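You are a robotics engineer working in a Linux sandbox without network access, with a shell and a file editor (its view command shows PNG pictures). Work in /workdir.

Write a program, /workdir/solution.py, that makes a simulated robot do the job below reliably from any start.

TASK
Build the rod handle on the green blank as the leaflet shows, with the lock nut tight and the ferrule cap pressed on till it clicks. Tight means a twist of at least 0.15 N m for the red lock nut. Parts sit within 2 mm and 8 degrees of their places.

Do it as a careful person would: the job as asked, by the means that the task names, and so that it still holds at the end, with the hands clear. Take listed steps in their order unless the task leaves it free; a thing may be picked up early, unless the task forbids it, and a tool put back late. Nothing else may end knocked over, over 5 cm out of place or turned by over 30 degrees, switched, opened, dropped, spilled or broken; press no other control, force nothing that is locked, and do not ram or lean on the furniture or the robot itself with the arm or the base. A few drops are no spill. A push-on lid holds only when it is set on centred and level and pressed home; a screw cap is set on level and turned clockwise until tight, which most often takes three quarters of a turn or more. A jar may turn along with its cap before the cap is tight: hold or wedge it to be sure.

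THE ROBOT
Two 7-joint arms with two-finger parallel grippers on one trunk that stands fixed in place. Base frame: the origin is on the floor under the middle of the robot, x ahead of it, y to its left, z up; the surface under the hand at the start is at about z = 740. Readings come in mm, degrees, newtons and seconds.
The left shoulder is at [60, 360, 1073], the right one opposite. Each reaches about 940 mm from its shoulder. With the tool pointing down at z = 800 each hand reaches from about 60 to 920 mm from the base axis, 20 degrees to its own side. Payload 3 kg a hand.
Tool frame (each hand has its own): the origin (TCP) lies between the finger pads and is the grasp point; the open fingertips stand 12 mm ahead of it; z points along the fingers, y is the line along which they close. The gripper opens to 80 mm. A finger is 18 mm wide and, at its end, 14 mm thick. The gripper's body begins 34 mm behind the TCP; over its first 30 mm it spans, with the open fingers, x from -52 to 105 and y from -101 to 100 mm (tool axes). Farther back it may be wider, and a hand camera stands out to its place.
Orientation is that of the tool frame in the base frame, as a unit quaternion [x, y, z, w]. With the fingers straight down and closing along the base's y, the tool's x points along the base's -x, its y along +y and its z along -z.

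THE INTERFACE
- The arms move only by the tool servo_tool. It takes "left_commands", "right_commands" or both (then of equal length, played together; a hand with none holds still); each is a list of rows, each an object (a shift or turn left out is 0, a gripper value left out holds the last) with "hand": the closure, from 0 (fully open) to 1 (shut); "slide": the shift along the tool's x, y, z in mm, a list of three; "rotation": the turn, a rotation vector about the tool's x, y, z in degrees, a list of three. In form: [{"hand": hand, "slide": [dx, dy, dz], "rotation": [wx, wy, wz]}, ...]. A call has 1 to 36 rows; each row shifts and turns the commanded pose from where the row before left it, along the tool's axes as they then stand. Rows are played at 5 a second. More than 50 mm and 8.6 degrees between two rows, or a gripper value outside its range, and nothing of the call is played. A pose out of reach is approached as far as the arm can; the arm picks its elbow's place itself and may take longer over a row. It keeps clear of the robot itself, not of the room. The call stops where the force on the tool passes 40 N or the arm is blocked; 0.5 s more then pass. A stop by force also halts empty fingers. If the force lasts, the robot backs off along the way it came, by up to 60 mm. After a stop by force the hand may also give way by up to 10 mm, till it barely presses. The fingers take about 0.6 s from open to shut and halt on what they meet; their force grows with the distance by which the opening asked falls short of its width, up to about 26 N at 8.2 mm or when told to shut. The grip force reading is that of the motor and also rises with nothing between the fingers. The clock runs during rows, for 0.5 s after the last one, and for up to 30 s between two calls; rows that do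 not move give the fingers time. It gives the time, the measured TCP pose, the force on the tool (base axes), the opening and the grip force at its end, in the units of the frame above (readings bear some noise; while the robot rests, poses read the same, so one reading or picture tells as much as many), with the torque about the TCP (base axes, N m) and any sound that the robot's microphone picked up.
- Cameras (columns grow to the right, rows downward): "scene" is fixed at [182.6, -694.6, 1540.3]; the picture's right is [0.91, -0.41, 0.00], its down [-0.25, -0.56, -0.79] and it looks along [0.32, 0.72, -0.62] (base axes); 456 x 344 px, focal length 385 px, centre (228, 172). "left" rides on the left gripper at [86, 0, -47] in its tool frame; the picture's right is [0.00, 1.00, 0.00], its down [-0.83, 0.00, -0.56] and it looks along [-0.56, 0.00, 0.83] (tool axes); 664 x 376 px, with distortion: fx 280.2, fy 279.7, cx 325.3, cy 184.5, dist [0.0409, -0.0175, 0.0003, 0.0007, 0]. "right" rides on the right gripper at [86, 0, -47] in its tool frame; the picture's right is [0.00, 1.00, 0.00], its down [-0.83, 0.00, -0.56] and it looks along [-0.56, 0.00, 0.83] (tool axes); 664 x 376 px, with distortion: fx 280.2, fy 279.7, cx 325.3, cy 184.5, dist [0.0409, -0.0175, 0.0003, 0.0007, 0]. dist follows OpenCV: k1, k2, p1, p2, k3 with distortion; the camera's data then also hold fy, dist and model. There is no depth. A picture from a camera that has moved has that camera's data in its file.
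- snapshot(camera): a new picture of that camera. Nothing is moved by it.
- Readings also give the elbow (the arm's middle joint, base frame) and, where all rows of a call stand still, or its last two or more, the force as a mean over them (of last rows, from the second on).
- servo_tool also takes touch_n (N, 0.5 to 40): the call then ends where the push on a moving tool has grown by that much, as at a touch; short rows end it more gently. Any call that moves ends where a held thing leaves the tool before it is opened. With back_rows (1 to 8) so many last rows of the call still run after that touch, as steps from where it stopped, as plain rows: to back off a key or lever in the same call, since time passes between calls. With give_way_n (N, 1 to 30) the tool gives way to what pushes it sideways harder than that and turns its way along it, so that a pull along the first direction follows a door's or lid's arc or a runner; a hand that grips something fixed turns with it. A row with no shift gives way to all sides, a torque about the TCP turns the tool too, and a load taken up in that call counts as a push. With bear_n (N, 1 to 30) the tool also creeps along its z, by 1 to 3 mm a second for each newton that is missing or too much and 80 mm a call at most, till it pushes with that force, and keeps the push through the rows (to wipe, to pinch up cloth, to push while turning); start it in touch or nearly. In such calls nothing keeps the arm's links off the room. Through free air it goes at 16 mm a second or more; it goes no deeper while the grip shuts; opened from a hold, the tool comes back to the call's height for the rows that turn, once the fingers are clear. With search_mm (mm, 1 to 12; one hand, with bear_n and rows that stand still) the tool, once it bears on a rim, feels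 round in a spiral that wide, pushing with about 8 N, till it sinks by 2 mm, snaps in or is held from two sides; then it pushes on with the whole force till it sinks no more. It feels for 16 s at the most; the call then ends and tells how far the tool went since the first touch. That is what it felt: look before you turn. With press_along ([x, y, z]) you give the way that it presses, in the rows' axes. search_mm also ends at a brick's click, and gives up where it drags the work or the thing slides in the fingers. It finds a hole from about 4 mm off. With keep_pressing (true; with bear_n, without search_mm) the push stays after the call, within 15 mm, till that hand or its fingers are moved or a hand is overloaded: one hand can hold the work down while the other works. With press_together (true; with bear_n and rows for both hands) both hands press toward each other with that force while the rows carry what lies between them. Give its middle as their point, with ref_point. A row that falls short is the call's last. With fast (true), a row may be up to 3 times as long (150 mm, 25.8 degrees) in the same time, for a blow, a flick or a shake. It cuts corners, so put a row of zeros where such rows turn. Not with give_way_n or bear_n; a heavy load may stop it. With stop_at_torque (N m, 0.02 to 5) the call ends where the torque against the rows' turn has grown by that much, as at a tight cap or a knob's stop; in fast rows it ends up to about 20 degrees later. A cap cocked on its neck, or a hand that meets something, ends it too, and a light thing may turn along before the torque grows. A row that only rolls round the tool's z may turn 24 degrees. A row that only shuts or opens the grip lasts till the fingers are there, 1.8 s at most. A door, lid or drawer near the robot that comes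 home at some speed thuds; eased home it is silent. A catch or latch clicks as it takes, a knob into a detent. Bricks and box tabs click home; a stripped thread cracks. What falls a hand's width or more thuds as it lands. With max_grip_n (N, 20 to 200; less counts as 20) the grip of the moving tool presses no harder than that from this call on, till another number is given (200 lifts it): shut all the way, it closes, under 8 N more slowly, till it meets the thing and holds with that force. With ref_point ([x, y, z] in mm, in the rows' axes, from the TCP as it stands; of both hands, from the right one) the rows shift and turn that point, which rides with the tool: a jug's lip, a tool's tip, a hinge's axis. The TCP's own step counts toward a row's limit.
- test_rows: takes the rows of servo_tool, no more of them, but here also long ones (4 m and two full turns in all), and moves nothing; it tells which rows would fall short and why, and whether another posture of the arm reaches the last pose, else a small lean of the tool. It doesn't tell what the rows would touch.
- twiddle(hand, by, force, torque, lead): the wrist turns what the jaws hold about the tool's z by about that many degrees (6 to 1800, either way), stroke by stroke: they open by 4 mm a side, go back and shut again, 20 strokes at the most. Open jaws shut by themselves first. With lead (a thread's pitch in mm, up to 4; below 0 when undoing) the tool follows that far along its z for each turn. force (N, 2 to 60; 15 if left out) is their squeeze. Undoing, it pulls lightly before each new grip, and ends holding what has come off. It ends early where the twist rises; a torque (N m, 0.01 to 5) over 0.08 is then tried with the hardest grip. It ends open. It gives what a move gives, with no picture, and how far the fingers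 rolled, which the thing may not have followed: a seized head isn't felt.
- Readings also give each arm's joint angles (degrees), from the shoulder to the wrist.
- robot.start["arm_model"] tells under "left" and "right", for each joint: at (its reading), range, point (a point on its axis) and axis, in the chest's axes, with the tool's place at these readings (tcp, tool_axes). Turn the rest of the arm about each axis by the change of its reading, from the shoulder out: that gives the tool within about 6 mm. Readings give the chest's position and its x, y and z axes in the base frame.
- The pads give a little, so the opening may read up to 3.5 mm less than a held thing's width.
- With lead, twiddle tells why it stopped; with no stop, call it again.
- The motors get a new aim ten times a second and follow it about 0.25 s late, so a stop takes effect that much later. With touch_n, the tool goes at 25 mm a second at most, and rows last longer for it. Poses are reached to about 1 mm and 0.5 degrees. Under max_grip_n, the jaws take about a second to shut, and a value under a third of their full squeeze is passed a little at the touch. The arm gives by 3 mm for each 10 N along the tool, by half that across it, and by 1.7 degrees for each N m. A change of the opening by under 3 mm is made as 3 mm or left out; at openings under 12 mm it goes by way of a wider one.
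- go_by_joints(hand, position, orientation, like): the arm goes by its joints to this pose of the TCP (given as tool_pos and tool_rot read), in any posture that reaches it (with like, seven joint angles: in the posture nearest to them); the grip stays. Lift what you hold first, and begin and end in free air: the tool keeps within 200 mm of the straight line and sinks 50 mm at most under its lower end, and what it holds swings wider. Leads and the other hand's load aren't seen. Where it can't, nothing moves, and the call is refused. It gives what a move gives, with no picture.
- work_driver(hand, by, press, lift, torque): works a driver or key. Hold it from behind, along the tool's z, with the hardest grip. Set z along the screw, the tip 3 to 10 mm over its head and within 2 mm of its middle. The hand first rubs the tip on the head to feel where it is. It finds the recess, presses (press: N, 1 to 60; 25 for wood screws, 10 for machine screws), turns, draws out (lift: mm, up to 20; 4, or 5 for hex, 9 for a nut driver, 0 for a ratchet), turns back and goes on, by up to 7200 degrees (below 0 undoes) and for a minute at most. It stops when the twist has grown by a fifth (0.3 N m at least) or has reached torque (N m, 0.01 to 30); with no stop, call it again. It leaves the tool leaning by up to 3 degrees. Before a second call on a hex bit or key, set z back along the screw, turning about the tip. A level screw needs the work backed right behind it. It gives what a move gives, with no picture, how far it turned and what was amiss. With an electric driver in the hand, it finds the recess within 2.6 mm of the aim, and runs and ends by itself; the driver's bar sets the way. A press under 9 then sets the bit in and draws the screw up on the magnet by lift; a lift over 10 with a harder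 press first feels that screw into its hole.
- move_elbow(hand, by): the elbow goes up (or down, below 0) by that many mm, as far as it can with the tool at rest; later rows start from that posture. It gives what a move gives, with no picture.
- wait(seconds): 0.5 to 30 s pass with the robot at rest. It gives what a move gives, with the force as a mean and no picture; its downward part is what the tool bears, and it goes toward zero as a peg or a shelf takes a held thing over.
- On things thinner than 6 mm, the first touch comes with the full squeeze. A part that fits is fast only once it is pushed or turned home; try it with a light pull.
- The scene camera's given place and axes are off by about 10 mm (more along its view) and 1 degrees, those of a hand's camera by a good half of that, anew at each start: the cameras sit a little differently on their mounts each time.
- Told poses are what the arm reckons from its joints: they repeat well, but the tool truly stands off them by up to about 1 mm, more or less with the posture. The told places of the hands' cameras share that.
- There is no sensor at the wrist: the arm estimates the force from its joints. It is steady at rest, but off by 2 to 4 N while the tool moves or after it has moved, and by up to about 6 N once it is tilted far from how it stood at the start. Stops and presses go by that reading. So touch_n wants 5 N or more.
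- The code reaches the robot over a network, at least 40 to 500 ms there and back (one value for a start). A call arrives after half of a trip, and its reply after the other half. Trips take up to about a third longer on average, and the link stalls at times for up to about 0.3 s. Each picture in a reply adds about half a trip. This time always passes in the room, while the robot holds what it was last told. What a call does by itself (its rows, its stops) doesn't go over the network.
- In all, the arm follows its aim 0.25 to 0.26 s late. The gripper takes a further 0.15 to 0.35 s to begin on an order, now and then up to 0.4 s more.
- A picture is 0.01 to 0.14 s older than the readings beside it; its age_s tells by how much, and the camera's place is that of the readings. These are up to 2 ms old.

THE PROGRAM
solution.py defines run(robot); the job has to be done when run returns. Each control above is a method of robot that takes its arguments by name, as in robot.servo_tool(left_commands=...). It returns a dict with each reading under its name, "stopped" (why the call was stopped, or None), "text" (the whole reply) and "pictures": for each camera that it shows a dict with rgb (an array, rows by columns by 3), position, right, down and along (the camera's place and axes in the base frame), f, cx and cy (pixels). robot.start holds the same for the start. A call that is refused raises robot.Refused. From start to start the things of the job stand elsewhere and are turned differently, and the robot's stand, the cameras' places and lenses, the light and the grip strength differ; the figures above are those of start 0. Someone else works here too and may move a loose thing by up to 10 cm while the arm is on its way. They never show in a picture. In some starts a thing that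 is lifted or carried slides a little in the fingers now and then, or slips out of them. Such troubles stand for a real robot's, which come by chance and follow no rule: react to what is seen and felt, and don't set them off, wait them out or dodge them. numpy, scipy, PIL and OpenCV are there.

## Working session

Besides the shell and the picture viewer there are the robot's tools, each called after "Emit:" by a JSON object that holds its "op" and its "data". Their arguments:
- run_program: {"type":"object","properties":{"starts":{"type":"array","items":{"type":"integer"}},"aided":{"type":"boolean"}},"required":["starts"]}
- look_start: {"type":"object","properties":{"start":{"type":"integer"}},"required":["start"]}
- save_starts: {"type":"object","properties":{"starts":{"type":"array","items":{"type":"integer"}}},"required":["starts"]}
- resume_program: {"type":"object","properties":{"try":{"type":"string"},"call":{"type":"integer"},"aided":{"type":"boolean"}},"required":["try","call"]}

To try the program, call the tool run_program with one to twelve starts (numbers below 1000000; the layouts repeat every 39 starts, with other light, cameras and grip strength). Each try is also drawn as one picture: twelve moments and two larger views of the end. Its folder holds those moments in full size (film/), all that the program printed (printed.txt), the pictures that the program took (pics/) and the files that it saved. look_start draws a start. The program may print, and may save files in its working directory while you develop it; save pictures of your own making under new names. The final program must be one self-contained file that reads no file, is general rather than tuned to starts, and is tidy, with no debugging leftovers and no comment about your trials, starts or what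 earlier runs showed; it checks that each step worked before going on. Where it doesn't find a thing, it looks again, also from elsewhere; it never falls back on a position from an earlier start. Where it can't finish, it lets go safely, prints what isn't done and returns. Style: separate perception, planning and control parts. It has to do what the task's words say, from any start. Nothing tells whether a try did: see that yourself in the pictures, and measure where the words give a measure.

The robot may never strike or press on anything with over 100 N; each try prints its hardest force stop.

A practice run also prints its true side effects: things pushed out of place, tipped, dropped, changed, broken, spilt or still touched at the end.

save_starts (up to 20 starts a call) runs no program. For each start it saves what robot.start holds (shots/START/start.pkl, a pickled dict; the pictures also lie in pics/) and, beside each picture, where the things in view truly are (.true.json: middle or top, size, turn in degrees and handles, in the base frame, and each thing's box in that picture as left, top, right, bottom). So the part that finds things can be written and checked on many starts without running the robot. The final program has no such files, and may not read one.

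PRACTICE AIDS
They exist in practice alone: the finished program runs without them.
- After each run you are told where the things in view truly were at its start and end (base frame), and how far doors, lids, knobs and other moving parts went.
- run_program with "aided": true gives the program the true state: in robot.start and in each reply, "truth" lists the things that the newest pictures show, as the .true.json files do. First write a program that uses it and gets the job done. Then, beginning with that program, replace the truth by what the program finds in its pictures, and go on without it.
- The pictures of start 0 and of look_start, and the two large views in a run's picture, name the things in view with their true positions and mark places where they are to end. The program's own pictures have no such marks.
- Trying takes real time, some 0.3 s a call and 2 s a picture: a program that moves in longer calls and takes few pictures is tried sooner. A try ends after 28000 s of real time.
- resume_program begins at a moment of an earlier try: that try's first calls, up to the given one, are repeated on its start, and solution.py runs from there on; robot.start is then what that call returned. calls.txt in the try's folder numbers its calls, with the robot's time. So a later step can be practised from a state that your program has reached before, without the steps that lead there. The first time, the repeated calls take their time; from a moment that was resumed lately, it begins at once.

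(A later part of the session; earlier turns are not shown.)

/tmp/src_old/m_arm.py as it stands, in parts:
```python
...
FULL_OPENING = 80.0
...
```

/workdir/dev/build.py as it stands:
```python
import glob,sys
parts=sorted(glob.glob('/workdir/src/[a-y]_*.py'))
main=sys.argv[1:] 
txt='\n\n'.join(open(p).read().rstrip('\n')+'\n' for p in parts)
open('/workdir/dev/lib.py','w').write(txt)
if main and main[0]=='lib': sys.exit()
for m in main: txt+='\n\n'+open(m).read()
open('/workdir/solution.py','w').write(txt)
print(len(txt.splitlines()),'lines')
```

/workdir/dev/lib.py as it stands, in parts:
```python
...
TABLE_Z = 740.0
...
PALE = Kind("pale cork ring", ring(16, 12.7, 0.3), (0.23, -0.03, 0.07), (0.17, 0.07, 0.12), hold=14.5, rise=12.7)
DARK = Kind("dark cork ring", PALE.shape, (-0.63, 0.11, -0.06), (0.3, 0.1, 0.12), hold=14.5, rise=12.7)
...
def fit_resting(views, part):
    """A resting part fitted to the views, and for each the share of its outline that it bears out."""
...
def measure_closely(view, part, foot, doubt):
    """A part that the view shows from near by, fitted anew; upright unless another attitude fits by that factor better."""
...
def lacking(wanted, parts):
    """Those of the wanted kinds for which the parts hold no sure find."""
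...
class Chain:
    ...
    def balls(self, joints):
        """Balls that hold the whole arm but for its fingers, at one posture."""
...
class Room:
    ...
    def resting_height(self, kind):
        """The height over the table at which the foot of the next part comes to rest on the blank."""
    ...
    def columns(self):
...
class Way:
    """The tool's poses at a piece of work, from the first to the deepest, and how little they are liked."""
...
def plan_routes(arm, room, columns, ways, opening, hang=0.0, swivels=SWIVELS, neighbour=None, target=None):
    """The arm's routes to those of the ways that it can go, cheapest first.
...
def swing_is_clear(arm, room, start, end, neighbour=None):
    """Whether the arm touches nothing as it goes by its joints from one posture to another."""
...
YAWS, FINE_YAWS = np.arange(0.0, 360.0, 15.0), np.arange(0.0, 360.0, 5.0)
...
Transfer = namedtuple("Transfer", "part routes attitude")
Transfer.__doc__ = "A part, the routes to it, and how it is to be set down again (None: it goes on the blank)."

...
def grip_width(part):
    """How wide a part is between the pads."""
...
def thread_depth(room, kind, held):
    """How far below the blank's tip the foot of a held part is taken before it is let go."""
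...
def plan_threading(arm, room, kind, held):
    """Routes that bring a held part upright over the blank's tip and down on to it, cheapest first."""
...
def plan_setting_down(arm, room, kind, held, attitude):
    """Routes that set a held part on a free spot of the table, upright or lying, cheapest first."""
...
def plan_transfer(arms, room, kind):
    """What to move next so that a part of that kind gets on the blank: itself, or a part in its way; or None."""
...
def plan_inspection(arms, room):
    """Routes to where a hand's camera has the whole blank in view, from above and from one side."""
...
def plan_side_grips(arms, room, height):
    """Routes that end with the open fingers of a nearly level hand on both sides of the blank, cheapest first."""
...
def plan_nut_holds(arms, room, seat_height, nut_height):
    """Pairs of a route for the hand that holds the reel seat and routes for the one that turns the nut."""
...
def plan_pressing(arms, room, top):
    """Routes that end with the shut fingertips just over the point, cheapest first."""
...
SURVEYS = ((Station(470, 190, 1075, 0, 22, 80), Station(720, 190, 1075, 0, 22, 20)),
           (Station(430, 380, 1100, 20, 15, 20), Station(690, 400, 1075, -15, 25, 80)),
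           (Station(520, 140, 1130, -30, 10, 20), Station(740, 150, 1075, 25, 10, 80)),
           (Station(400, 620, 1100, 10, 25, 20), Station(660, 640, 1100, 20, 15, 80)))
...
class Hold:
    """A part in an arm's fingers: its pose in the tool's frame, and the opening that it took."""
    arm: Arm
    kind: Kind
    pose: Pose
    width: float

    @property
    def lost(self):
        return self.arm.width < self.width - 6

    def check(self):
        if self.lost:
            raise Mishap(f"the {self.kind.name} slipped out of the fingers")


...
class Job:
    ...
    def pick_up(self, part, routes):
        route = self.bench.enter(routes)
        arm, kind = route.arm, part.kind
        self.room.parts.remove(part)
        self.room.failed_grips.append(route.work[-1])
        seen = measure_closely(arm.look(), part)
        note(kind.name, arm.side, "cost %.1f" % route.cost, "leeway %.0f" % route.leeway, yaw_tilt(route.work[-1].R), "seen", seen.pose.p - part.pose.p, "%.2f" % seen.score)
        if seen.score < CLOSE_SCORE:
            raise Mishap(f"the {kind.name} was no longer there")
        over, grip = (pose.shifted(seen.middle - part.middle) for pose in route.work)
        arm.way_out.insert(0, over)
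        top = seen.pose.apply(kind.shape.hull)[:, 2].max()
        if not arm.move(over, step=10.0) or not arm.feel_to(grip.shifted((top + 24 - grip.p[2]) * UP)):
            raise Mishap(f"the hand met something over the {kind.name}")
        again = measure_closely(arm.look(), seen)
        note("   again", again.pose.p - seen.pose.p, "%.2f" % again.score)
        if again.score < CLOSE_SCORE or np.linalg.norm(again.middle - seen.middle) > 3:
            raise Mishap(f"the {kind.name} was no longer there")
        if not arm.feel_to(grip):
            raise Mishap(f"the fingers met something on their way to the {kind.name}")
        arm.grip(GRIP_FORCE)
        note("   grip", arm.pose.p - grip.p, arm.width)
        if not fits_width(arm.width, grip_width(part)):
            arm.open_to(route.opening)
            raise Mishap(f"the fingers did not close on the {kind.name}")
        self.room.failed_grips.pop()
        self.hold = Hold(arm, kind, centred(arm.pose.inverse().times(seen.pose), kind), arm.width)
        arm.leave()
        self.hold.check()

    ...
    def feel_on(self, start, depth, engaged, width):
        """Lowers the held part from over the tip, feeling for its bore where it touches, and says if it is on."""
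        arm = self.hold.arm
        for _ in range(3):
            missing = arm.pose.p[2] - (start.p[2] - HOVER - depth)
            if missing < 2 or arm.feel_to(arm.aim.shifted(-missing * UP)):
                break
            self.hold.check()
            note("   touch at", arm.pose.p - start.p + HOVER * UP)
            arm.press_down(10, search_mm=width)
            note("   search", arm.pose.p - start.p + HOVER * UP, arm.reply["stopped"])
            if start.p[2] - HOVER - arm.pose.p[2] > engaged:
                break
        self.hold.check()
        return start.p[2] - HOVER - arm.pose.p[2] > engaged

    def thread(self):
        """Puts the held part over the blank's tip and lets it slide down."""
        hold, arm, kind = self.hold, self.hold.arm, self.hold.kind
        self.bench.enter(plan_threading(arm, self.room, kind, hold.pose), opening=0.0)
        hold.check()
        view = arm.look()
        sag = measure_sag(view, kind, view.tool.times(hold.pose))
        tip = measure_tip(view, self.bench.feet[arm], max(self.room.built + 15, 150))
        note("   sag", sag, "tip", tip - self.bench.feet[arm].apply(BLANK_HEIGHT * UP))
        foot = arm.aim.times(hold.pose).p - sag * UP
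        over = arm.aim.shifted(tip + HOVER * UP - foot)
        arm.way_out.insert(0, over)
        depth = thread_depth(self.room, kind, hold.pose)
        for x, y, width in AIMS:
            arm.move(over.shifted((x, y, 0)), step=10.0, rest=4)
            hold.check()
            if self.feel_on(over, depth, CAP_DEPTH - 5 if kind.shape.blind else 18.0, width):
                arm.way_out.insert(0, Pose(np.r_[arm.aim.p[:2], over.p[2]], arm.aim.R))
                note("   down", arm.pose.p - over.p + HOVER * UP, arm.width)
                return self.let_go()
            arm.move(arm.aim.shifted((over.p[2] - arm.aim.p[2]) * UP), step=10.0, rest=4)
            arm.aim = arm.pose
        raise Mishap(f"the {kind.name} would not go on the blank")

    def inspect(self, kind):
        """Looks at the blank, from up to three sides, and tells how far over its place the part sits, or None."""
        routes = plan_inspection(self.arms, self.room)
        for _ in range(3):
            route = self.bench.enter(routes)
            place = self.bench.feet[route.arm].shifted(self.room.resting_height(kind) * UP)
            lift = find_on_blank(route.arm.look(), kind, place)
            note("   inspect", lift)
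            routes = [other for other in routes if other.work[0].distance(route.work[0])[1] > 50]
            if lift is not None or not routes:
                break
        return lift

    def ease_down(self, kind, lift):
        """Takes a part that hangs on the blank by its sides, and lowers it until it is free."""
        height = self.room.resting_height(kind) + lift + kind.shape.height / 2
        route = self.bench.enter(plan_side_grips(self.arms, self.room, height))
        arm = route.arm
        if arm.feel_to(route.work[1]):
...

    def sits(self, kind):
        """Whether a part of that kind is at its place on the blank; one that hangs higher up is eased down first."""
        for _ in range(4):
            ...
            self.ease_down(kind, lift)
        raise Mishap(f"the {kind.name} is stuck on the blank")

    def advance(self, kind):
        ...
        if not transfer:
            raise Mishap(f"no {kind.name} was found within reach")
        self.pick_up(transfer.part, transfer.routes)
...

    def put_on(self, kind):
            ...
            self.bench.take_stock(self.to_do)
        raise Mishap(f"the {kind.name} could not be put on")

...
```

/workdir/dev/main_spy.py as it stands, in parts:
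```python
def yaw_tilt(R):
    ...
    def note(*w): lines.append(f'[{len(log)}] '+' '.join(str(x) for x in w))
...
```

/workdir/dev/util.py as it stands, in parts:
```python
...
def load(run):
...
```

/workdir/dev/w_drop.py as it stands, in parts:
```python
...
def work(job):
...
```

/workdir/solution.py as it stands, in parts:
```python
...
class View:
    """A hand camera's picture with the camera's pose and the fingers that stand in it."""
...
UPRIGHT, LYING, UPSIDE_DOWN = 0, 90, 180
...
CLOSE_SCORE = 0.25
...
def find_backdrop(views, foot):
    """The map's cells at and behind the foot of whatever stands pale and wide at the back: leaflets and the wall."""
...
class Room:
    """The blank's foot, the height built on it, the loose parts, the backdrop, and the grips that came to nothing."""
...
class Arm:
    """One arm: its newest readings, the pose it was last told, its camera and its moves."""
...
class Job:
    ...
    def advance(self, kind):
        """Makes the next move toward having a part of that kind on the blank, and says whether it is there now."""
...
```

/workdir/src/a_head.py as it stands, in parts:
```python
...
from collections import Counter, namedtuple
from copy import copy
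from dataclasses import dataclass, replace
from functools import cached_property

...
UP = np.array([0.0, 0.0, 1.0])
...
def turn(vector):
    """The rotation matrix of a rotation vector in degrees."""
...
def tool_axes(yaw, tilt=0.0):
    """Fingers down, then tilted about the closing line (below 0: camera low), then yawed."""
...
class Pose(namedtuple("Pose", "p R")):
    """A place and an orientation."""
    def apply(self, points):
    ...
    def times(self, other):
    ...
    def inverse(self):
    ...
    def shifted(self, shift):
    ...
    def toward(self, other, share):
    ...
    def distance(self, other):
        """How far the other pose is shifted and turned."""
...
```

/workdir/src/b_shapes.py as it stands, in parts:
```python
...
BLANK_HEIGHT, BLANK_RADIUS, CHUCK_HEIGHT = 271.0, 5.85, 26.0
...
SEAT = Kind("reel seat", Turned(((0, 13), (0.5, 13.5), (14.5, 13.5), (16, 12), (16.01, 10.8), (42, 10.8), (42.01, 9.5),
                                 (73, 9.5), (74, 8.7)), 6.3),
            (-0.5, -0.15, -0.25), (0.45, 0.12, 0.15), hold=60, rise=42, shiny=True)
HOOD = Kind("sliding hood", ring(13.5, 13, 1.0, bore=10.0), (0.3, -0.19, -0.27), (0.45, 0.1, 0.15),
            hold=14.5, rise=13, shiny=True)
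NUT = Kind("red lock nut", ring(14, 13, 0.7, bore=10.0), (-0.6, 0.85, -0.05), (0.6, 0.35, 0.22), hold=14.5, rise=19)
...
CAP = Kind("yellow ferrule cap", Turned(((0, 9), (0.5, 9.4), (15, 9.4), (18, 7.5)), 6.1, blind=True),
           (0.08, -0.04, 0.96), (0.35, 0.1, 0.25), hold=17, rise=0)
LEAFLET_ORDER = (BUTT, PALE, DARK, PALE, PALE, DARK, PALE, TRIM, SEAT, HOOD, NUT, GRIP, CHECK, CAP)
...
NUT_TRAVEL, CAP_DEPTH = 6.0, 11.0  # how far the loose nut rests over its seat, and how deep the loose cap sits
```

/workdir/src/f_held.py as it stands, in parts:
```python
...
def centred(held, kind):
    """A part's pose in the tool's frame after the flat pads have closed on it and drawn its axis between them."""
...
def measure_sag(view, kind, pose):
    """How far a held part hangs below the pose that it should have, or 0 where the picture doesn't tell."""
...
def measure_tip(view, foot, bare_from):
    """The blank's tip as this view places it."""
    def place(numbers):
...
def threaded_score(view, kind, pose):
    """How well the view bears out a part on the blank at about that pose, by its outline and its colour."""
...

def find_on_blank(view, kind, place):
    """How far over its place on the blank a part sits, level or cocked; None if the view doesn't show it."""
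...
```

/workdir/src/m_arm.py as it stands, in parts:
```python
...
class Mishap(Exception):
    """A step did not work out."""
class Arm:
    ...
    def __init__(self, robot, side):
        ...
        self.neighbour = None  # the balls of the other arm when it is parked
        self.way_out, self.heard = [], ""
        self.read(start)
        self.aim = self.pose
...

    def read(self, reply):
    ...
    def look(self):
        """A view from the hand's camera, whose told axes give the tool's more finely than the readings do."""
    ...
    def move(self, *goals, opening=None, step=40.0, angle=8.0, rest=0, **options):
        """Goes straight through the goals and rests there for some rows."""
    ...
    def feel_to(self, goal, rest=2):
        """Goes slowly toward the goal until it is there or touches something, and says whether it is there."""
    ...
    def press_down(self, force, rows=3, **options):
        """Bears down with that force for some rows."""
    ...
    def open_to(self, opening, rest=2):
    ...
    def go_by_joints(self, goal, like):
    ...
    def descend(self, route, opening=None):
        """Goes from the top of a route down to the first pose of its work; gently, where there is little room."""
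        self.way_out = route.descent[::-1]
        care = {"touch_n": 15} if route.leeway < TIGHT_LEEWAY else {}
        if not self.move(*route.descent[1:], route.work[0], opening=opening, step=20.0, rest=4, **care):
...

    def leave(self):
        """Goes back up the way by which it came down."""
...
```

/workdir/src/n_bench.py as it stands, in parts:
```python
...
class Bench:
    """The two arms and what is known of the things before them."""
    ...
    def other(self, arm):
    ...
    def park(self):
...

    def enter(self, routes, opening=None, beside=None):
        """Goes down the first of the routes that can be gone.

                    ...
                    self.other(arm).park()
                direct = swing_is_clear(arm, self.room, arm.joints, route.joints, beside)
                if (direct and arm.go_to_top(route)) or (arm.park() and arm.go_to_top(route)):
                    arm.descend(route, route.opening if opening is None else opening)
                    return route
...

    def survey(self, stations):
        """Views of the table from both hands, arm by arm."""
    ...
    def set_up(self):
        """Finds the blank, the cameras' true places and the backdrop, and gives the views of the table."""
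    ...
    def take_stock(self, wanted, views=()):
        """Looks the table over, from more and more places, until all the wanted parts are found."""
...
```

```bash
cd /workdir; python3 - <<'E'
def sub(p,old,new,count=1):
    s=open(p).read(); assert old in s,(p,old); open(p,'w').write(s.replace(old,new,count))
sub('src/n_bench.py','''                direct = swing_is_clear(arm, self.room, arm.joints, route.joints, beside)
                if (direct and arm.go_to_top(route)) or (arm.park() and arm.go_to_top(route)):
                    arm.descend''','''                top = route.descent[0], route.joints
                there = swing_is_clear(arm, self.room, arm.joints, route.joints, beside) and arm.go_by_joints(*top)
                if not there:
                    arm.park()
                if there or arm.go_by_joints(*top):
                    arm.descend''')
sub('src/m_arm.py','''        self.way_out, self.heard = [], ""
''','''        self.way_out, self.work_opening = [], FULL_OPENING  # how it gets back up, and how far it may open down there
        self.heard = ""
''')
sub('src/m_arm.py','''        self.way_out = route.descent[::-1]
''','''        self.way_out, self.work_opening = route.descent[::-1], route.opening
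''')
sub('src/f_held.py','''def find_on_blank(''','''def nut_is_down(view, loose):
    """Whether the lock nut shows at the foot of its thread rather than where it rests when loose."""
    return threaded_score(view, NUT, loose.shifted(-NUT_TRAVEL * UP)) > threaded_score(view, NUT, loose)


def find_on_blank(''')
E
cat > src/o_job.py <<'E'
# ======================================================================================
# Control: taking a part and bringing it to the blank
# ======================================================================================

GRIP_FORCE = 22.0
HOVER = 10.0
AIMS = ((0, 0, 3), (0, 0, 5), (1.5, 0, 5), (-1.5, 0, 5), (0, 1.5, 7), (0, -1.5, 7))  # off the tip, and how wide to feel
MOVES_PER_PART, SEARCHES_PER_PART = 12, 3


@dataclass
class Hold:
    """A part in an arm's fingers: its pose in the tool's frame, and the opening that it took."""
    arm: Arm
    kind: Kind
    pose: Pose
    width: float

    @property
    def lost(self):
        return self.arm.width < self.width - 6

    def check(self):
        if self.lost:
            raise Mishap(f"the {self.kind.name} slipped out of the fingers")


def fits_width(width, expected):
    return -5.0 < width - expected < 2.0


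def rest_alike(part, other):
    """Whether two fits of one part have its axis the same way."""
    agreement = part.pose.R[:, 2] @ other.pose.R[:, 2]
    return (abs(agreement) if part.kind.shape.reversible else agreement) > np.cos(np.radians(10))


class Threader:
    """Brings the loose parts on to the blank."""

    def __init__(self, bench):
        self.bench, self.arms, self.room = bench, bench.arms, bench.room
        self.hold = None
        self.handled = set()  # the kinds that may no longer stand as they were laid out

    def look_closely(self, arm, part):
        """The part as the hand over it sees it."""
        seen = measure_closely(arm.look(), part, self.room.foot, doubt=1.1 if part.kind in self.handled else 1.5)
        note("   seen", seen.attitude, seen.middle - part.middle, "%.2f" % seen.score)
        if seen.score < CLOSE_SCORE:
            self.room.absent.append(part)
            raise Mishap(f"the {part.kind.name} was no longer there")
        return seen

    def pick_up(self, part, routes):
        """Takes a part, and says so; one that rests in another way than was thought is noted and left."""
        route = self.bench.enter(routes)
        arm, kind = route.arm, part.kind
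        note(kind.name, part.attitude, arm.side, "cost %.1f" % route.cost, "leeway %.0f" % route.leeway, yaw_tilt(route.work[-1].R))
        seen = self.look_closely(arm, part)
        self.room.parts.remove(part)
        if not rest_alike(seen, part):
            self.room.parts.append(seen)
            return False
        self.room.failed_grips.append(route.work[-1])
        over, grip = (pose.shifted(seen.middle - part.middle) for pose in route.work)
        arm.way_out.insert(0, over)
        top = seen.pose.apply(kind.shape.hull)[:, 2].max()
        if not arm.move(over, step=10.0) or not arm.feel_to(grip.shifted((top + 24 - grip.p[2]) * UP)):
            raise Mishap(f"the hand met something over the {kind.name}")
        again, _ = fit_resting([arm.look()], seen)
        note("   again", again.pose.p - seen.pose.p, "%.2f" % again.score)
        if again.score < CLOSE_SCORE or np.linalg.norm(again.middle - seen.middle) > 3:
            raise Mishap(f"the {kind.name} was no longer there")
        self.handled.add(kind)
        if not arm.feel_to(grip):
            raise Mishap(f"the fingers met something on their way to the {kind.name}")
        arm.grip(GRIP_FORCE)
        note("   grip", arm.pose.p - grip.p, arm.width)
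        if not fits_width(arm.width, grip_width(part)):
            raise Mishap(f"the fingers did not close on the {kind.name}")
        self.room.failed_grips.pop()
        self.hold = Hold(arm, kind, centred(arm.pose.inverse().times(seen.pose), kind), arm.width)
        arm.leave()
        self.hold.check()
        return True

    def let_go(self):
        hold, self.hold = self.hold, None
        hold.arm.open_to(hold.width + 12, rest=4)

    def set_down(self, *attitudes):
        """Sets the held part on a free spot of the table, in the first of the attitudes that the arm can manage."""
        hold, arm = self.hold, self.hold.arm
        plans = (plan_setting_down(arm, self.room, hold.kind, hold.pose, attitude) for attitude in attitudes)
        route = self.bench.enter(next(filter(None, plans), []), opening=0.0)
        hold.check()
        arm.feel_to(route.work[-1])
        note("   set down", attitudes, route.work[-1].p, yaw_tilt(route.work[-1].R), arm.pose.p - route.work[-1].p, arm.reply["stopped"])
        self.let_go()
        arm.leave()

    def feel_on(self, start, depth, engaged, width):
        """Lowers the held part from over the tip, feeling for its bore where it touches, and says if it is on."""
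        arm = self.hold.arm
        for _ in range(3):
            missing = arm.pose.p[2] - (start.p[2] - HOVER - depth)
            if missing < 2 or arm.feel_to(arm.aim.shifted(-missing * UP)):
                break
            self.hold.check()
            note("   touch at", arm.pose.p - start.p + HOVER * UP)
            arm.press_down(10, search_mm=width)
            note("   search", arm.pose.p - start.p + HOVER * UP, arm.reply["stopped"])
            if start.p[2] - HOVER - arm.pose.p[2] > engaged:
                break
        self.hold.check()
        return start.p[2] - HOVER - arm.pose.p[2] > engaged

    def thread(self):
        """Puts the held part over the blank's tip and lets it slide down."""
        hold, arm, kind = self.hold, self.hold.arm, self.hold.kind
        self.bench.enter(plan_threading(arm, self.room, kind, hold.pose), opening=0.0)
        hold.check()
        view = arm.look()
        sag = measure_sag(view, kind, view.tool.times(hold.pose))
        tip = measure_tip(view, self.bench.feet[arm], max(self.room.built + 15, 150))
        note("   sag", sag, "tip", tip - self.bench.feet[arm].apply(BLANK_HEIGHT * UP))
        foot = arm.aim.times(hold.pose).p - sag * UP
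        over = arm.aim.shifted(tip + HOVER * UP - foot)
        arm.way_out.insert(0, over)
        depth = thread_depth(self.room, kind, hold.pose)
        for x, y, width in AIMS:
            arm.move(over.shifted((x, y, 0)), step=10.0, rest=4)
            hold.check()
            if self.feel_on(over, depth, CAP_DEPTH - 5 if kind.shape.blind else 18.0, width):
                arm.way_out.insert(0, Pose(np.r_[arm.aim.p[:2], over.p[2]], arm.aim.R))
                note("   down", arm.pose.p - over.p + HOVER * UP, arm.width)
                self.let_go()
                return
            arm.move(arm.aim.shifted((over.p[2] - arm.aim.p[2]) * UP), step=10.0, rest=4)
            arm.aim = arm.pose
        raise Mishap(f"the {kind.name} would not go on the blank")

    def ease_down(self, kind, lift):
        """Takes a part that hangs on the blank by its sides, and lowers it until it is free."""
        height = self.room.resting_height(kind) + lift + kind.shape.height / 2
        route = self.bench.enter(plan_side_grips(self.arms, self.room, height))
        arm = route.arm
        if arm.feel_to(route.work[1]):
            arm.grip(GRIP_FORCE)
            arm.feel_to(route.work[1].shifted(-min(lift, 15) * UP))
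            note("   ease", arm.width, arm.pose.p - route.work[1].p)
            arm.open_to(route.opening)

    def sits(self, kind):
        """Whether a part of that kind is at its place on the blank; one that hangs higher up is eased down first."""
        for _ in range(4):
            lifts = (find_on_blank(view, kind, place) for view, place in self.bench.inspect(kind))
            lift = next((lift for lift in lifts if lift is not None), None)
            note("   inspect", lift)
            if not lift:
                return lift is not None
            self.ease_down(kind, lift)
        raise Mishap(f"the {kind.name} is stuck on the blank")

    def carry_out(self, transfer):
        """Makes a transfer, and says whether the part now sits on the blank."""
        if transfer.attitude is None:
            self.thread()
            return self.sits(transfer.part.kind)
        self.set_down(transfer.attitude)
        return False

    def put_on(self, to_do):
        """Gets the first of the parts that are still to do on to the blank; after a mishap it looks and tries anew."""
        kind, searches, trouble = to_do[0], 0, None
        for _ in range(MOVES_PER_PART):
            try:
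                if kind in self.handled and kind in lacking(to_do, self.room.parts) and self.sits(kind):
                    return
                transfer = plan_transfer(self.arms, self.room, kind)
                if not transfer:
                    searches += 1
                    raise Mishap(f"no {kind.name} was found within reach")
                if not self.pick_up(transfer.part, transfer.routes):
                    continue
                if self.carry_out(transfer):
                    return
            except Mishap as mishap:
                note("MISHAP", mishap)
                trouble = mishap
                self.free_hands()
            if searches == SEARCHES_PER_PART:
                break
            self.bench.take_stock(to_do)
        raise trouble or Mishap(f"the {kind.name} could not be put on")

    def free_hands(self):
        """Sets down a part that is held, lets go of anything else, and parks the arms."""
        for _ in range(2):
            if self.hold:
                self.hold.arm.grip(GRIP_FORCE)
                if self.hold.lost:
                    self.hold = None
                else:
                    with suppress(Mishap):
                        self.set_down(UPRIGHT, LYING, UPSIDE_DOWN)
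        if self.hold:
            raise Mishap(f"no place was found to set the {self.hold.kind.name} down")
        self.bench.withdraw()
E
cat > src/p_fasten.py <<'E'
# ======================================================================================
# Control: the lock nut and the cap
# ======================================================================================

NUT_GRIP_FORCE, FULL_GRIP = 30.0, 200.0
TIGHT_TWIST, MOST_TURNS = 0.15, 6
PRESSES = (14, 22, 30, 30)
ATTEMPTS = 3


def stroke(turner, holder, route):
    """Turns the nut once along the route's arc, and gives the twist that both arms feel at the end of it."""
    _, start, end = route.work
    turner.grip(NUT_GRIP_FORCE)
    if not fits_width(turner.width, 2 * NUT.shape.radius):
        raise Mishap("the fingers did not close on the lock nut")
    turner.move(end, angle=4.0, rest=STROKE_REST)
    holder.read(turner.reply)
    strained = turner.torque[2] - holder.torque[2]
    turner.open_to(route.opening)
    holder.read(turner.reply)
    twist = (strained - (turner.torque[2] - holder.torque[2])) / 2
    if not turner.move(start, rest=1):
        raise Mishap("the hand was stopped at the lock nut")
    return twist


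STROKE_REST = 2


def turn_nut(bench, hold, turns):
    """Holds the reel seat with one hand, and turns the nut with the other until it stays tight."""
    bench.park()
    holder = bench.enter([hold]).arm
    if not holder.feel_to(hold.work[1]):
        raise Mishap("the hand met something on its way to the reel seat")
    route = bench.enter(turns, beside=holder.chain.balls(holder.joints))
    turner = route.arm
    if not turner.feel_to(route.work[1]):
        raise Mishap("the hand met something on its way to the lock nut")
    holder.grip(FULL_GRIP)
    note("holder", holder.side, holder.width)
    if not fits_width(holder.width, 2 * SEAT.shape.radius):
        raise Mishap("the fingers did not close on the reel seat")
    twists = []
    while len(twists) < 4 or np.mean(twists[-4:]) < TIGHT_TWIST:
        if len(twists) * route.work[1].distance(route.work[2])[1] > 360 * MOST_TURNS:
            note("twists", np.round(100 * np.array(twists)))
            raise Mishap("the lock nut did not get tight")
        twists.append(stroke(turner, holder, route))
    note("twists", np.round(100 * np.array(twists)))
    holder.open_to(hold.opening)
    turner.park()
    holder.leave()


def tighten_nut(bench):
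    """Tightens the loose nut on the reel seat; after a mishap, from other sides."""
    room, trouble = bench.room, Mishap("the hands found no way to the lock nut")
    seat = room.built - SEAT.rise - HOOD.rise - NUT.rise
    for hold, turns in plan_nut_holds(bench.arms, room, seat + 10.5, seat + 64)[:ATTEMPTS]:
        try:
            turn_nut(bench, hold, turns)
            if any(nut_is_down(view, loose.shifted(-NUT.rise * UP)) for view, loose in bench.inspect(NUT)):
                return
            raise Mishap("the lock nut is stiff but not down its thread")
        except Mishap as mishap:
            note("MISHAP", mishap)
            trouble = mishap
            bench.withdraw()
    raise trouble


def press_cap(bench):
    """Presses on the cap with shut fingertips, harder and harder, until it is heard to click."""
    room = bench.room
    routes = plan_pressing(bench.arms, room, room.tip + (CAP.shape.height - CAP_DEPTH) * UP)
    for attempt in range(ATTEMPTS):
        with suppress(Mishap):
            route = bench.enter(routes[attempt:])
            arm = route.arm
            arm.feel_to(route.work[1].shifted(bench.feet[arm].p - room.foot.p))
            for force in PRESSES:
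                arm.press_down(force, rows=10)
                note("press", force, arm.pose.p, arm.reply.get("heard"), arm.reply["stopped"])
                if bench.has_heard("snap"):
                    break
        bench.withdraw()
        if bench.has_heard("snap"):
            return
    raise Mishap("the cap did not click")
E
cat > src/y_run.py <<'E'
# ======================================================================================
# The job
# ======================================================================================

FASTENINGS = {NUT: ("tightening the lock nut", tighten_nut), CAP: ("pressing the cap home", press_cap)}


def build_handle(bench, steps):
    """Does the leaflet's steps in their order, and strikes each off the list when it is done."""
    to_do = list(LEAFLET_ORDER)
    bench.take_stock(to_do, bench.set_up())
    threader = Threader(bench)
    try:
        while to_do:
            threader.put_on(to_do)
            kind = to_do.pop(0)
            bench.room.built += kind.rise
            steps.pop(0)
            if kind in FASTENINGS:
                FASTENINGS[kind][1](bench)
                steps.pop(0)
    finally:
        threader.free_hands()


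def run(robot):
    steps = [step for kind in LEAFLET_ORDER for step in (f"putting on the {kind.name}", *FASTENINGS.get(kind, ())[:1])]
    try:
        build_handle(Bench(robot), steps)
    except (Mishap, robot.Refused) as trouble:
        print(f"Stopped: {trouble}.")
    print(f"Not done: {', '.join(steps)}." if steps else "The handle is built, the nut is tight and the cap has clicked.")
E
python3 - <<'E'
def sub(p,old,new,count=1):
    s=open(p).read(); assert old in s,(p,old); open(p,'w').write(s.replace(old,new,count))
sub('/workdir/src/a_head.py','from copy import copy\n','from contextlib import suppress\nfrom copy import copy\n')
sub('/workdir/src/n_bench.py','''    def enter(self,''','''    def withdraw(self):
        """Lets go of whatever the hands have hold of at their work, and parks them."""
        for arm in self.arms:
            if arm.way_out and arm.width < arm.work_opening - 3:
                arm.open_to(arm.work_opening)
        self.park()

    def has_heard(self, sound):
        return any(sound in arm.heard for arm in self.arms)

    def enter(self,''')
sub('/workdir/src/n_bench.py','''    def survey(self,''','''    def inspect(self, kind):
        """Views of the blank from one side after another, each with the place on it for the next part of that kind."""
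        routes = plan_inspection(self.arms, self.room)
        for _ in range(3):
            if routes:
                route = self.enter(routes)
                yield route.arm.look(), self.feet[route.arm].shifted(self.room.resting_height(kind) * UP)
                routes = [other for other in routes if other.work[0].distance(route.work[0])[1] > 50]

    def survey(self,''')
E
```

```text
(no output)
```

```bash
cd /workdir; cat > src/y_run.py <<'E'
# ======================================================================================
# The job
# ======================================================================================

Step = namedtuple("Step", "name action")


def leaflet_steps(bench, threader):
    """The job's steps in their order."""
    steps = [Step("finding the blank and the parts", lambda: bench.take_stock(LEAFLET_ORDER, bench.set_up()))]
    for index, kind in enumerate(LEAFLET_ORDER):
        steps.append(Step(f"putting on the {kind.name}", partial(threader.put_on, LEAFLET_ORDER[index:])))
        if kind is NUT:
            steps.append(Step("tightening the lock nut", partial(tighten_nut, bench)))
    return steps + [Step("pressing the cap home", partial(press_cap, bench))]


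def run(robot):
    bench = Bench(robot)
    threader = Threader(bench)
    steps = leaflet_steps(bench, threader)
    try:
        while steps:
            steps[0].action()
            del steps[0]
        print("The handle is built, the lock nut is tight and the cap has clicked.")
    except (Mishap, robot.Refused) as trouble:
        print(f"Stopped: {trouble}. Not done: {', '.join(step.name for step in steps)}.")
        try:
            threader.free_hands()
        except (Mishap, robot.Refused) as trouble:
            print(f"The hands are not clear: {trouble}.")
E
python3 - <<'E'
def sub(p,old,new,count=1):
    s=open(p).read(); assert old in s,(p,old); open(p,'w').write(s.replace(old,new,count))
sub('src/a_head.py','import cached_property','import cached_property, partial')
sub('src/n_bench.py','''    def inspect(self, kind):
        """Views of the blank from one side after another, each with the place on it for the next part of that kind."""''','''    def inspect(self, height):
        """Views of the blank from one side after another, each with the place on the blank at that height."""''')
sub('src/n_bench.py','shifted(self.room.resting_height(kind) * UP)','shifted(height * UP)')
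sub('src/o_job.py','''            lifts = (find_on_blank(view, kind, place) for view, place in self.bench.inspect(kind))
''','''            looks = self.bench.inspect(self.room.resting_height(kind))
            lifts = (find_on_blank(view, kind, place) for view, place in looks)
''')
sub('src/p_fasten.py','nut_is_down(view, loose.shifted(-NUT.rise * UP)) for view, loose in bench.inspect(NUT))','nut_is_down(view, place) for view, place in bench.inspect(room.built - NUT.rise))')
sub('src/f_held.py','''def nut_is_down(view, loose):
    """Whether the lock nut shows at the foot of its thread rather than where it rests when loose."""
    return threaded_score(view, NUT, loose.shifted(-NUT_TRAVEL * UP)) > threaded_score(view, NUT, loose)
''','''def nut_is_down(view, place):
    """Whether the lock nut shows at its place rather than where it rests when loose."""
    note("   nut", threaded_score(view, NUT, place), threaded_score(view, NUT, place.shifted(NUT_TRAVEL * UP)))
    return threaded_score(view, NUT, place) > threaded_score(view, NUT, place.shifted(NUT_TRAVEL * UP))
''')
sub('src/o_job.py','''        self.bench, self.arms, self.room = bench, bench.arms, bench.room
        self.hold = None
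        self.handled = set()  # the kinds that may no longer stand as they were laid out
''','''        self.bench, self.arms = bench, bench.arms
        self.hold = None
        self.handled = set()  # the kinds that may no longer stand as they were laid out

    @property
    def room(self):
        return self.bench.room
''')
s=open('src/o_job.py').read()
a=s.index('    def carry_out'); b=s.index('    def free_hands')
s=s[:a]+'''    def advance(self, to_do):
        """Makes the next move toward having the first of the parts on the blank, and says whether it is there now."""
        kind = to_do[0]
        if kind in self.handled and kind in lacking(to_do, self.room.parts) and self.sits(kind):
            return True
        for _ in range(3):
            transfer = plan_transfer(self.arms, self.room, kind)
            if not transfer:
                raise Mishap(f"no {kind.name} was found within reach")
            if self.pick_up(transfer.part, transfer.routes):
                if transfer.attitude is None:
                    self.thread()
                    return self.sits(kind)
                self.set_down(transfer.attitude)
                return False
        raise Mishap(f"the {kind.name} did not rest as it was seen to")

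    def put_on(self, to_do):
        """Gets the first of the parts that are still to do on to the blank; after a mishap it looks and tries anew."""
        troubles = Counter()
        for _ in range(MOVES_PER_PART):
            try:
                if self.advance(to_do):
                    self.room.built += to_do[0].rise
                    return
            except Mishap as mishap:
                note("MISHAP", mishap)
                troubles[str(mishap)] += 1
                if troubles[str(mishap)] > MOST_REPEATS:
                    raise
                self.free_hands()
            self.bench.take_stock(to_do)
        raise Mishap(f"the {to_do[0].name} could not be put on")

'''+s[b:]
s=s.replace('MOVES_PER_PART, SEARCHES_PER_PART = 12, 3','MOVES_PER_PART, MOST_REPEATS = 14, 4')
open('src/o_job.py','w').write(s)
E
cat > dev/main_spy.py <<'E'
def yaw_tilt(R):
    z=R[:,2]; yaw=np.degrees(np.arctan2(-R[0,1],R[1,1])); return round(yaw),round(np.degrees(np.arctan2(-(z@turn([0,0,yaw])[:,0]),-z[2])))
real_run=run
class Job:
    def __init__(s,robot): s.bench=Bench(robot); s.arms=s.bench.arms; s.t=Threader(s.bench); s.steps=leaflet_steps(s.bench,s.t)
    @property
    def room(s): return s.bench.room
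    def build(s):
        while s.steps: s.steps[0].action(); del s.steps[0]
def run(robot):
    import pickle,sys,traceback,time
    np.set_printoptions(precision=1,suppress=True,linewidth=200)
    log=[]; shots=[]; lines=[]
    global note
    def note(*w): lines.append(f'[{len(log)}] '+' '.join(str(x) for x in w))
    saved=pickle.load(open(RESUME,'rb')) if globals().get('RESUME') else None
    class Spy:
        start=saved['start'] if saved else robot.start; Refused=robot.Refused
        def __getattr__(s,n):
            def f(**k):
                try: r=getattr(robot,n)(**k)
                except robot.Refused as e: note('refused',n,str(e)[:200]); raise
                if n=='snapshot': s.pic=r['pictures'][k['camera']]
                log.append((n,k,{a:b for a,b in r.items() if a not in('pictures',)}))
                if 'leant' in r.get('text',''): note('LEANT',[l for l in r['text'].split('\n') if 'leant' in l])
                return r
            return f
    spy=Spy(); job=Job(spy); look=Arm.look
    if saved:
        r=robot.wait(seconds=0.5)
        for a in job.arms: a.read(r); a.aim=a.pose; a.mount=Pose(*saved['mounts'][a.side]); job.bench.feet[a]=Pose(*saved['feet'][a.side])
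    job.saved=saved; job.spy=spy; job.log=log
    def spied(arm):
        v=look(arm); f=sys._getframe(1)
        loc={k:(tuple(x) if isinstance(x,Pose) else x.name if isinstance(x,Kind) else (x.kind.name,tuple(x.pose)) if isinstance(x,(Part,Hold)) else x) for k,x in f.f_locals.items() if isinstance(x,(Pose,Kind,Part,Hold,float))}
        shots.append(dict(call=len(log),tag=f.f_code.co_name,line=f.f_lineno,side=arm.side,pic=spy.pic,tool=tuple(v.tool),width=arm.width,step=job.steps[0].name if job.steps else '',built=job.room.built if job.room else 0,loc=loc))
        return v
    Arm.look=spied
    t=time.process_time()
    try:
        work(job)
    except Exception:
        note(traceback.format_exc())
    print('left',len(job.steps),'calls',len(log),'pics',len(shots),'cpu',round(time.process_time()-t),'touches',sum('touch at' in l for l in lines),[l[:90] for l in lines if 'MISHAP' in l or 'Traceback' in l or 'failed' in l or 'LEANT' in l][:5])
    open('notes.txt','w').write('\n'.join(lines)+'\n')
    pickle.dump(dict(new=1,start=dict(spy.start),shots=shots,log=log,feet={k.side:tuple(v) for k,v in job.bench.feet.items()},mounts={a.side:tuple(a.mount) for a in job.arms}),open('spy.pkl','wb'))
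def restore(job,done):
    b=job.bench; foot=b.feet[job.arms[0]].toward(b.feet[job.arms[1]],0.5)
    vs=[View(s['pic'],Pose(*s['tool']),s['width'],Pose(*job.saved['mounts'][s['side']])) for s in job.saved['shots'][:4]]
    b.room=Room(foot,find_backdrop(vs,foot))
    for k in LEAFLET_ORDER[:done]: b.room.built+=k.rise
    job.steps=job.steps[1+done+(done>11):]
E
cat > dev/w_full.py <<'E'
def work(job):
    job.build()
E
cat > dev/w_x.py <<'E'
RESUME='/workdir/runs/021_start26/spy.pkl'
STROKE_REST=0
def work(job):
    restore(job,11)
    job.bench.take_stock(LEAFLET_ORDER[11:])
    job.build()
E
python3 dev/build.py dev/main_spy.py dev/w_x.py; python3 -m pyflakes solution.py 2>&1 | grep -v "note" | head; sed -n 245,258p runs/021_start26/calls.txt | cut -c1-150; grep -n "holder" -B4 runs/021_start26/notes.txt
```

```text
2118 lines
python3.13: No module named pyflakes
245 496.9 s go_by_joints
246 499.0 s servo_tool
247 499.2 s snapshot
248 501.5 s servo_tool
249 503.8 s go_by_joints
250 507.0 s go_by_joints
251 511.8 s servo_tool
252 514.6 s servo_tool
253 518.1 s go_by_joints
254 522.3 s servo_tool
255 525.2 s servo_tool
256 526.9 s servo_tool
257 528.5 s servo_tool
258 532.9 s servo_tool
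58-[234]    again [ 0.3 -0.4  0. ] 0.87
59-[236]    grip [ 0.1 -0.2  0.1] 27.0
60-[240]    sag 0.0 tip [-0.1  0.   0. ]
61-[242]    down [  0.1  -0.2 -39.9] 27.0
62:[256] holder right 26.3
```

Emit:
{"op": "resume_program", "data": {"try": "021_start26", "call": 249, "aided": true}}

```text
start 26: the program ran to its end; ended at 941 s after 180 calls; force stops 0; side effects: none; picture: runs/024_start26/film.png
truly, at the start (base frame, mm): rubber butt ring middle [613.0, 262.0, 749.0], turned 125.0 degrees; pale cork ring middle [374.0, 263.0, 746.0], turned 152.0 degrees; dark cork ring middle [469.0, 230.0, 746.0], turned -165.0 degrees; pale cork ring middle [703.0, -10.0, 746.0], turned 15.0 degrees; pale cork ring middle [473.0, 310.0, 746.0], turned -6.0 degrees; dark cork ring middle [500.0, 165.0, 746.0], turned 86.0 degrees; pale cork ring middle [788.0, 5.0, 746.0], turned 98.0 degrees; gold trim ring middle [545.0, 235.0, 744.0], turned -84.0 degrees; reel seat middle [535.0, 83.0, 777.0], turned 135.0 degrees; sliding hood middle [498.0, -37.0, 747.0], turned 170.0 degrees; tapered fore grip middle [711.0, 241.0, 757.0], turned -45.0 degrees; winding check middle [624.0, -106.0, 744.0], turned 133.0 degrees; red lock nut middle [510.0, -182.0, 746.0], turned -102.0 degrees; yellow ferrule cap middle [699.0, 76.0, 749.0], turned 80.0 degrees
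truly, at the end (base frame, mm): rubber butt ring middle [616.0, 70.0, 775.0], turned 110.0 degrees; pale cork ring middle [615.0, 70.0, 828.0], turned 104.0 degrees; dark cork ring middle [615.0, 70.0, 803.0], turned 146.0 degrees; pale cork ring middle [615.0, 70.0, 815.0], turned 12.0 degrees; pale cork ring middle [615.0, 70.0, 790.0], turned 9.0 degrees; dark cork ring middle [615.0, 70.0, 841.0], turned 77.0 degrees; pale cork ring middle [615.0, 70.0, 853.0], turned 125.0 degrees; gold trim ring middle [615.0, 70.0, 864.0], turned -114.0 degrees; reel seat middle [615.0, 69.0, 905.0], turned 59.0 degrees; sliding hood middle [615.0, 70.0, 916.0], turned 119.0 degrees; tapered fore grip middle [615.0, 70.0, 959.0], turned -45.0 degrees; winding check middle [615.0, 70.0, 980.0], turned 118.0 degrees; red lock nut middle [615.0, 69.0, 929.0], turned -129.0 degrees; yellow ferrule cap middle [615.0, 70.0, 1008.0], turned 140.0 degrees
left 0 calls 179 pics 17 cpu 7 touches 1 []
```

```bash
cd /workdir; cat runs/024_start26/notes.txt | cut -c1-260
```

```text
[7] parts 3 of 3 [] []
[14] holder right 26.3
[102] twists [ 0.  3.  8. -0.  1.  1. -1.  2. -0.  2.  5.  1.  2.  3.  0.  0. -9.  4.  8. 12. 24. 29.]
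[110]    nut 0.8880634132415482 0.3821829838802555
[113] tapered fore grip 0 left cost 0.2 leeway 38 (-45, 0)
[114]    seen 0 [ 0.1 -0.5  0. ] 0.67
[117]    again [0.3 0.2 0. ] 0.69
[119]    grip [0.2 0.2 0.1] 25.5
[123]    sag 0.0 tip [-0.1 -0.2  0. ]
[125]    down [  0.5   0.4 -46.9] 25.5
[130]    inspect 0.0
[133] winding check 0 left cost 0.4 leeway 51 (-15, 0)
[134]    seen 0 [ 3.2 -0.6  0. ] 0.62
[137]    again [ 0.4 -0.1  0. ] 0.59
[139]    grip [0.5 0.1 0.9] 21.1
[143]    sag -0.5 tip [-0.1  0.   0. ]
[145]    down [  0.3   0.3 -32.2] 21.1
[150]    inspect 0.0
[153] yellow ferrule cap 0 left cost 8.8 leeway 9 (170, -24)
[154]    seen 0 [-0.5 -0.   0. ] 0.76
[157]    again [-1.1  0.3  0. ] 0.62
[159]    grip [-0.1  0.1  0.1] 18.1
[163]    sag -0.5 tip [0.6 0.  0. ]
[165]    touch at [-0.  -0.4 -2. ]
[166]    search [ -0.7  -0.5 -10.9] stopped in row 3 (left hand): it sank and bears again, or is held from two sides; the commanded pose is now the measured one
[166]    down [ -0.7  -0.5 -10.9] 18.1
[171]    inspect 0.0
[176] press 14 [ 614.6   70.5 1029.7] None None
[177] press 22 [ 614.3   70.5 1028.7] snap None
```

```bash
cd /workdir; grep -n "" runs/024_start26/calls.txt | sed -n '1,2p;345,358p' | cut -c1-100; cat > dev/w_x.py <<'E'
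RESUME='/workdir/runs/021_start26/spy.pkl'
STROKE_REST=0
def work(job):
    global STROKE_REST, stroke
    restore(job,11)
    job.bench.take_stock(LEAFLET_ORDER[11:])
    real=stroke; n=[0]
    def yaws(r): return [(t['name'][:4],t['yaw']) for t in r.get('truth',[]) if t['name'] in (NUT.name,SEAT.name)]
    def s(turner,holder,route):
        global STROKE_REST
        n[0]+=1
        if n[0]<21: real(turner,holder,route); return 0
        for rest in (0,2,8):
            STROKE_REST=rest; T=[]; Y=[]
            for i in range(12):
                T.append(real(turner,holder,route)); turner.look(); Y.append(yaws(job.log[-1][2]) or yaws(job.log[-2][2]))
            note('rest',rest,np.round(100*np.array(T)),'mean %.3f'%np.mean(T)); note(Y[:6])
        1/0
    stroke=s
    tighten_nut(job.bench)
E
python3 dev/build.py dev/main_spy.py dev/w_x.py
```

```text
1:1 2.5 s servo_tool
2:2 2.7 s snapshot
345:345 755.5 s servo_tool
346:346 759.4 s servo_tool
347:347 761.5 s servo_tool
348:348 764.0 s servo_tool
349:349 765.6 s servo_tool
350:350 769.5 s servo_tool
351:351 771.0 s servo_tool
352:352 773.5 s servo_tool
353:353 775.2 s servo_tool
354:354 777.8 s servo_tool
355:355 781.4 s go_by_joints
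356:356 784.3 s servo_tool
357:357 787.6 s go_by_joints
358:358 790.4 s go_by_joints
2132 lines
```

Emit:
{"op": "resume_program", "data": {"try": "021_start26", "call": 249, "aided": true}}

```text
start 26: the program ran to its end; ended at 1151 s after 275 calls; force stops 0; side effects: rh seat is still touched; picture: runs/025_start26/film.png
truly, at the start (base frame, mm): rubber butt ring middle [613.0, 262.0, 749.0], turned 125.0 degrees; pale cork ring middle [374.0, 263.0, 746.0], turned 152.0 degrees; dark cork ring middle [469.0, 230.0, 746.0], turned -165.0 degrees; pale cork ring middle [703.0, -10.0, 746.0], turned 15.0 degrees; pale cork ring middle [473.0, 310.0, 746.0], turned -6.0 degrees; dark cork ring middle [500.0, 165.0, 746.0], turned 86.0 degrees; pale cork ring middle [788.0, 5.0, 746.0], turned 98.0 degrees; gold trim ring middle [545.0, 235.0, 744.0], turned -84.0 degrees; reel seat middle [535.0, 83.0, 777.0], turned 135.0 degrees; sliding hood middle [498.0, -37.0, 747.0], turned 170.0 degrees; tapered fore grip middle [711.0, 241.0, 757.0], turned -45.0 degrees; winding check middle [624.0, -106.0, 744.0], turned 133.0 degrees; red lock nut middle [510.0, -182.0, 746.0], turned -102.0 degrees; yellow ferrule cap middle [699.0, 76.0, 749.0], turned 80.0 degrees
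truly, at the end (base frame, mm): pale cork ring middle [615.0, 70.0, 828.0], turned 105.0 degrees; dark cork ring middle [615.0, 70.0, 803.0], turned 147.0 degrees; pale cork ring middle [615.0, 70.0, 815.0], turned 13.0 degrees; pale cork ring middle [615.0, 70.0, 790.0], turned 10.0 degrees; dark cork ring middle [615.0, 70.0, 841.0], turned 78.0 degrees; pale cork ring middle [615.0, 70.0, 853.0], turned 124.0 degrees; gold trim ring middle [615.0, 70.0, 864.0], turned -119.0 degrees; reel seat middle [615.0, 70.0, 905.0], turned -105.0 degrees; sliding hood middle [614.0, 70.0, 916.0], turned -46.0 degrees; tapered fore grip middle [711.0, 241.0, 757.0], turned -45.0 degrees; red lock nut middle [615.0, 70.0, 929.0], turned 64.0 degrees; yellow ferrule cap middle [699.0, 76.0, 749.0], turned 80.0 degrees; leaflet middle [887.0, 352.0, 873.0], turned -85.0 degrees
left 5 calls 274 pics 40 cpu 7 touches 0 ['[274] Traceback (most recent call last):\n  File "solution.py", line 2099, in run\n    work(']
```

```bash
cd /workdir; cat runs/025_start26/notes.txt | cut -c1-300 | head -9
```

```text
[7] parts 3 of 3 [] []
[14] holder right 26.3
[154] rest 0 [19. 16. 25. 19. 19. 24. 11. 14. 20. 22. 18. 20.] mean 0.189
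[154] [[('reel', 48.0), ('red ', -139.0)], [('reel', 45.0), ('red ', -142.0)], [('reel', 26.0), ('red ', -161.0)], [('reel', 10.0), ('red ', -177.0)], [('reel', -9.0), ('red ', 163.0)], [('reel', -28.0), ('red ', 144.0)]]
[214] rest 2 [27. 10.  6. 21. 10. 10. 19.  8.  6. 10.  7. 28.] mean 0.137
[214] [[('reel', -67.0), ('red ', 104.0)], [('reel', -67.0), ('red ', 104.0)], [('reel', -68.0), ('red ', 103.0)], [('reel', -68.0), ('red ', 103.0)], [('reel', -68.0), ('red ', 102.0)], [('reel', -69.0), ('red ', 102.0)]]
[274] rest 8 [ 5. 16.  6. 23. 12.  8. 22. 11. 17. 15.  6. 15.] mean 0.132
[274] [[('reel', -100.0), ('red ', 69.0)], [('reel', -102.0), ('red ', 68.0)], [('reel', -103.0), ('red ', 67.0)], [('reel', -103.0), ('red ', 66.0)], [('reel', -104.0), ('red ', 65.0)], [('reel', -104.0), ('red ', 65.0)]]
[274] Traceback (most recent call last):
```

```bash
cd /workdir; python3 - <<'E'
def sub(p,old,new,count=1):
    s=open(p).read(); assert old in s,(p,old); open(p,'w').write(s.replace(old,new,count))
sub('src/p_fasten.py',', angle=4.0, rest=STROKE_REST)',', angle=4.0)')
sub('src/p_fasten.py','STROKE_REST = 2\n\n\n','')
sub('src/p_fasten.py','while len(twists) < 4 or np.mean(twists[-4:]) < TIGHT_TWIST:','while len(twists) < 5 or np.mean(twists[-5:]) < TIGHT_TWIST:')
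E
cat > dev/w_rec.py <<'E'
def work(job):
    rng=np.random.default_rng(int(abs(job.arms[0].pose.p).sum()*10))
    T=job.t; real=T.thread; done=set()
    def thread():
        n=len(job.steps); kind=T.hold.kind
        if n in done or rng.uniform()>(0.25 if kind in (PALE,DARK) else 0.6):
            done.add(n); return real()
        done.add(n); arm=T.hold.arm
        for _ in range(8):
            spot=np.array([rng.uniform(500,700),arm.sign*rng.uniform(100,430),TABLE_Z+rng.uniform(80,115)])
            tilt=rng.uniform(70,100) if kind.shape.reversible else rng.uniform(70,140)
            routes=plan_routes(arm,job.room,job.room.columns(),[Way([Pose(spot,tool_axes(y,tilt))],rng.uniform(0,3)) for y in YAWS],50.0,70.0)
            routes=[r for r in routes if r.leeway>25]
            if routes:
                job.bench.enter(routes,opening=0.0); T.let_go(); note('DROP',kind.name,spot,tilt); raise Mishap('drop')
        return real()
    T.thread=thread
    try: job.build()
    finally:
        job.bench.survey(SURVEYS[0])
        note('tilts',{t['name'][-9:]:t['tilt'] for n,k,r in job.log[-12:] for t in r.get('truth',[]) if t['tilt']>4})
E
python3 dev/build.py dev/main_spy.py dev/w_rec.py
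```

```text
2130 lines
```

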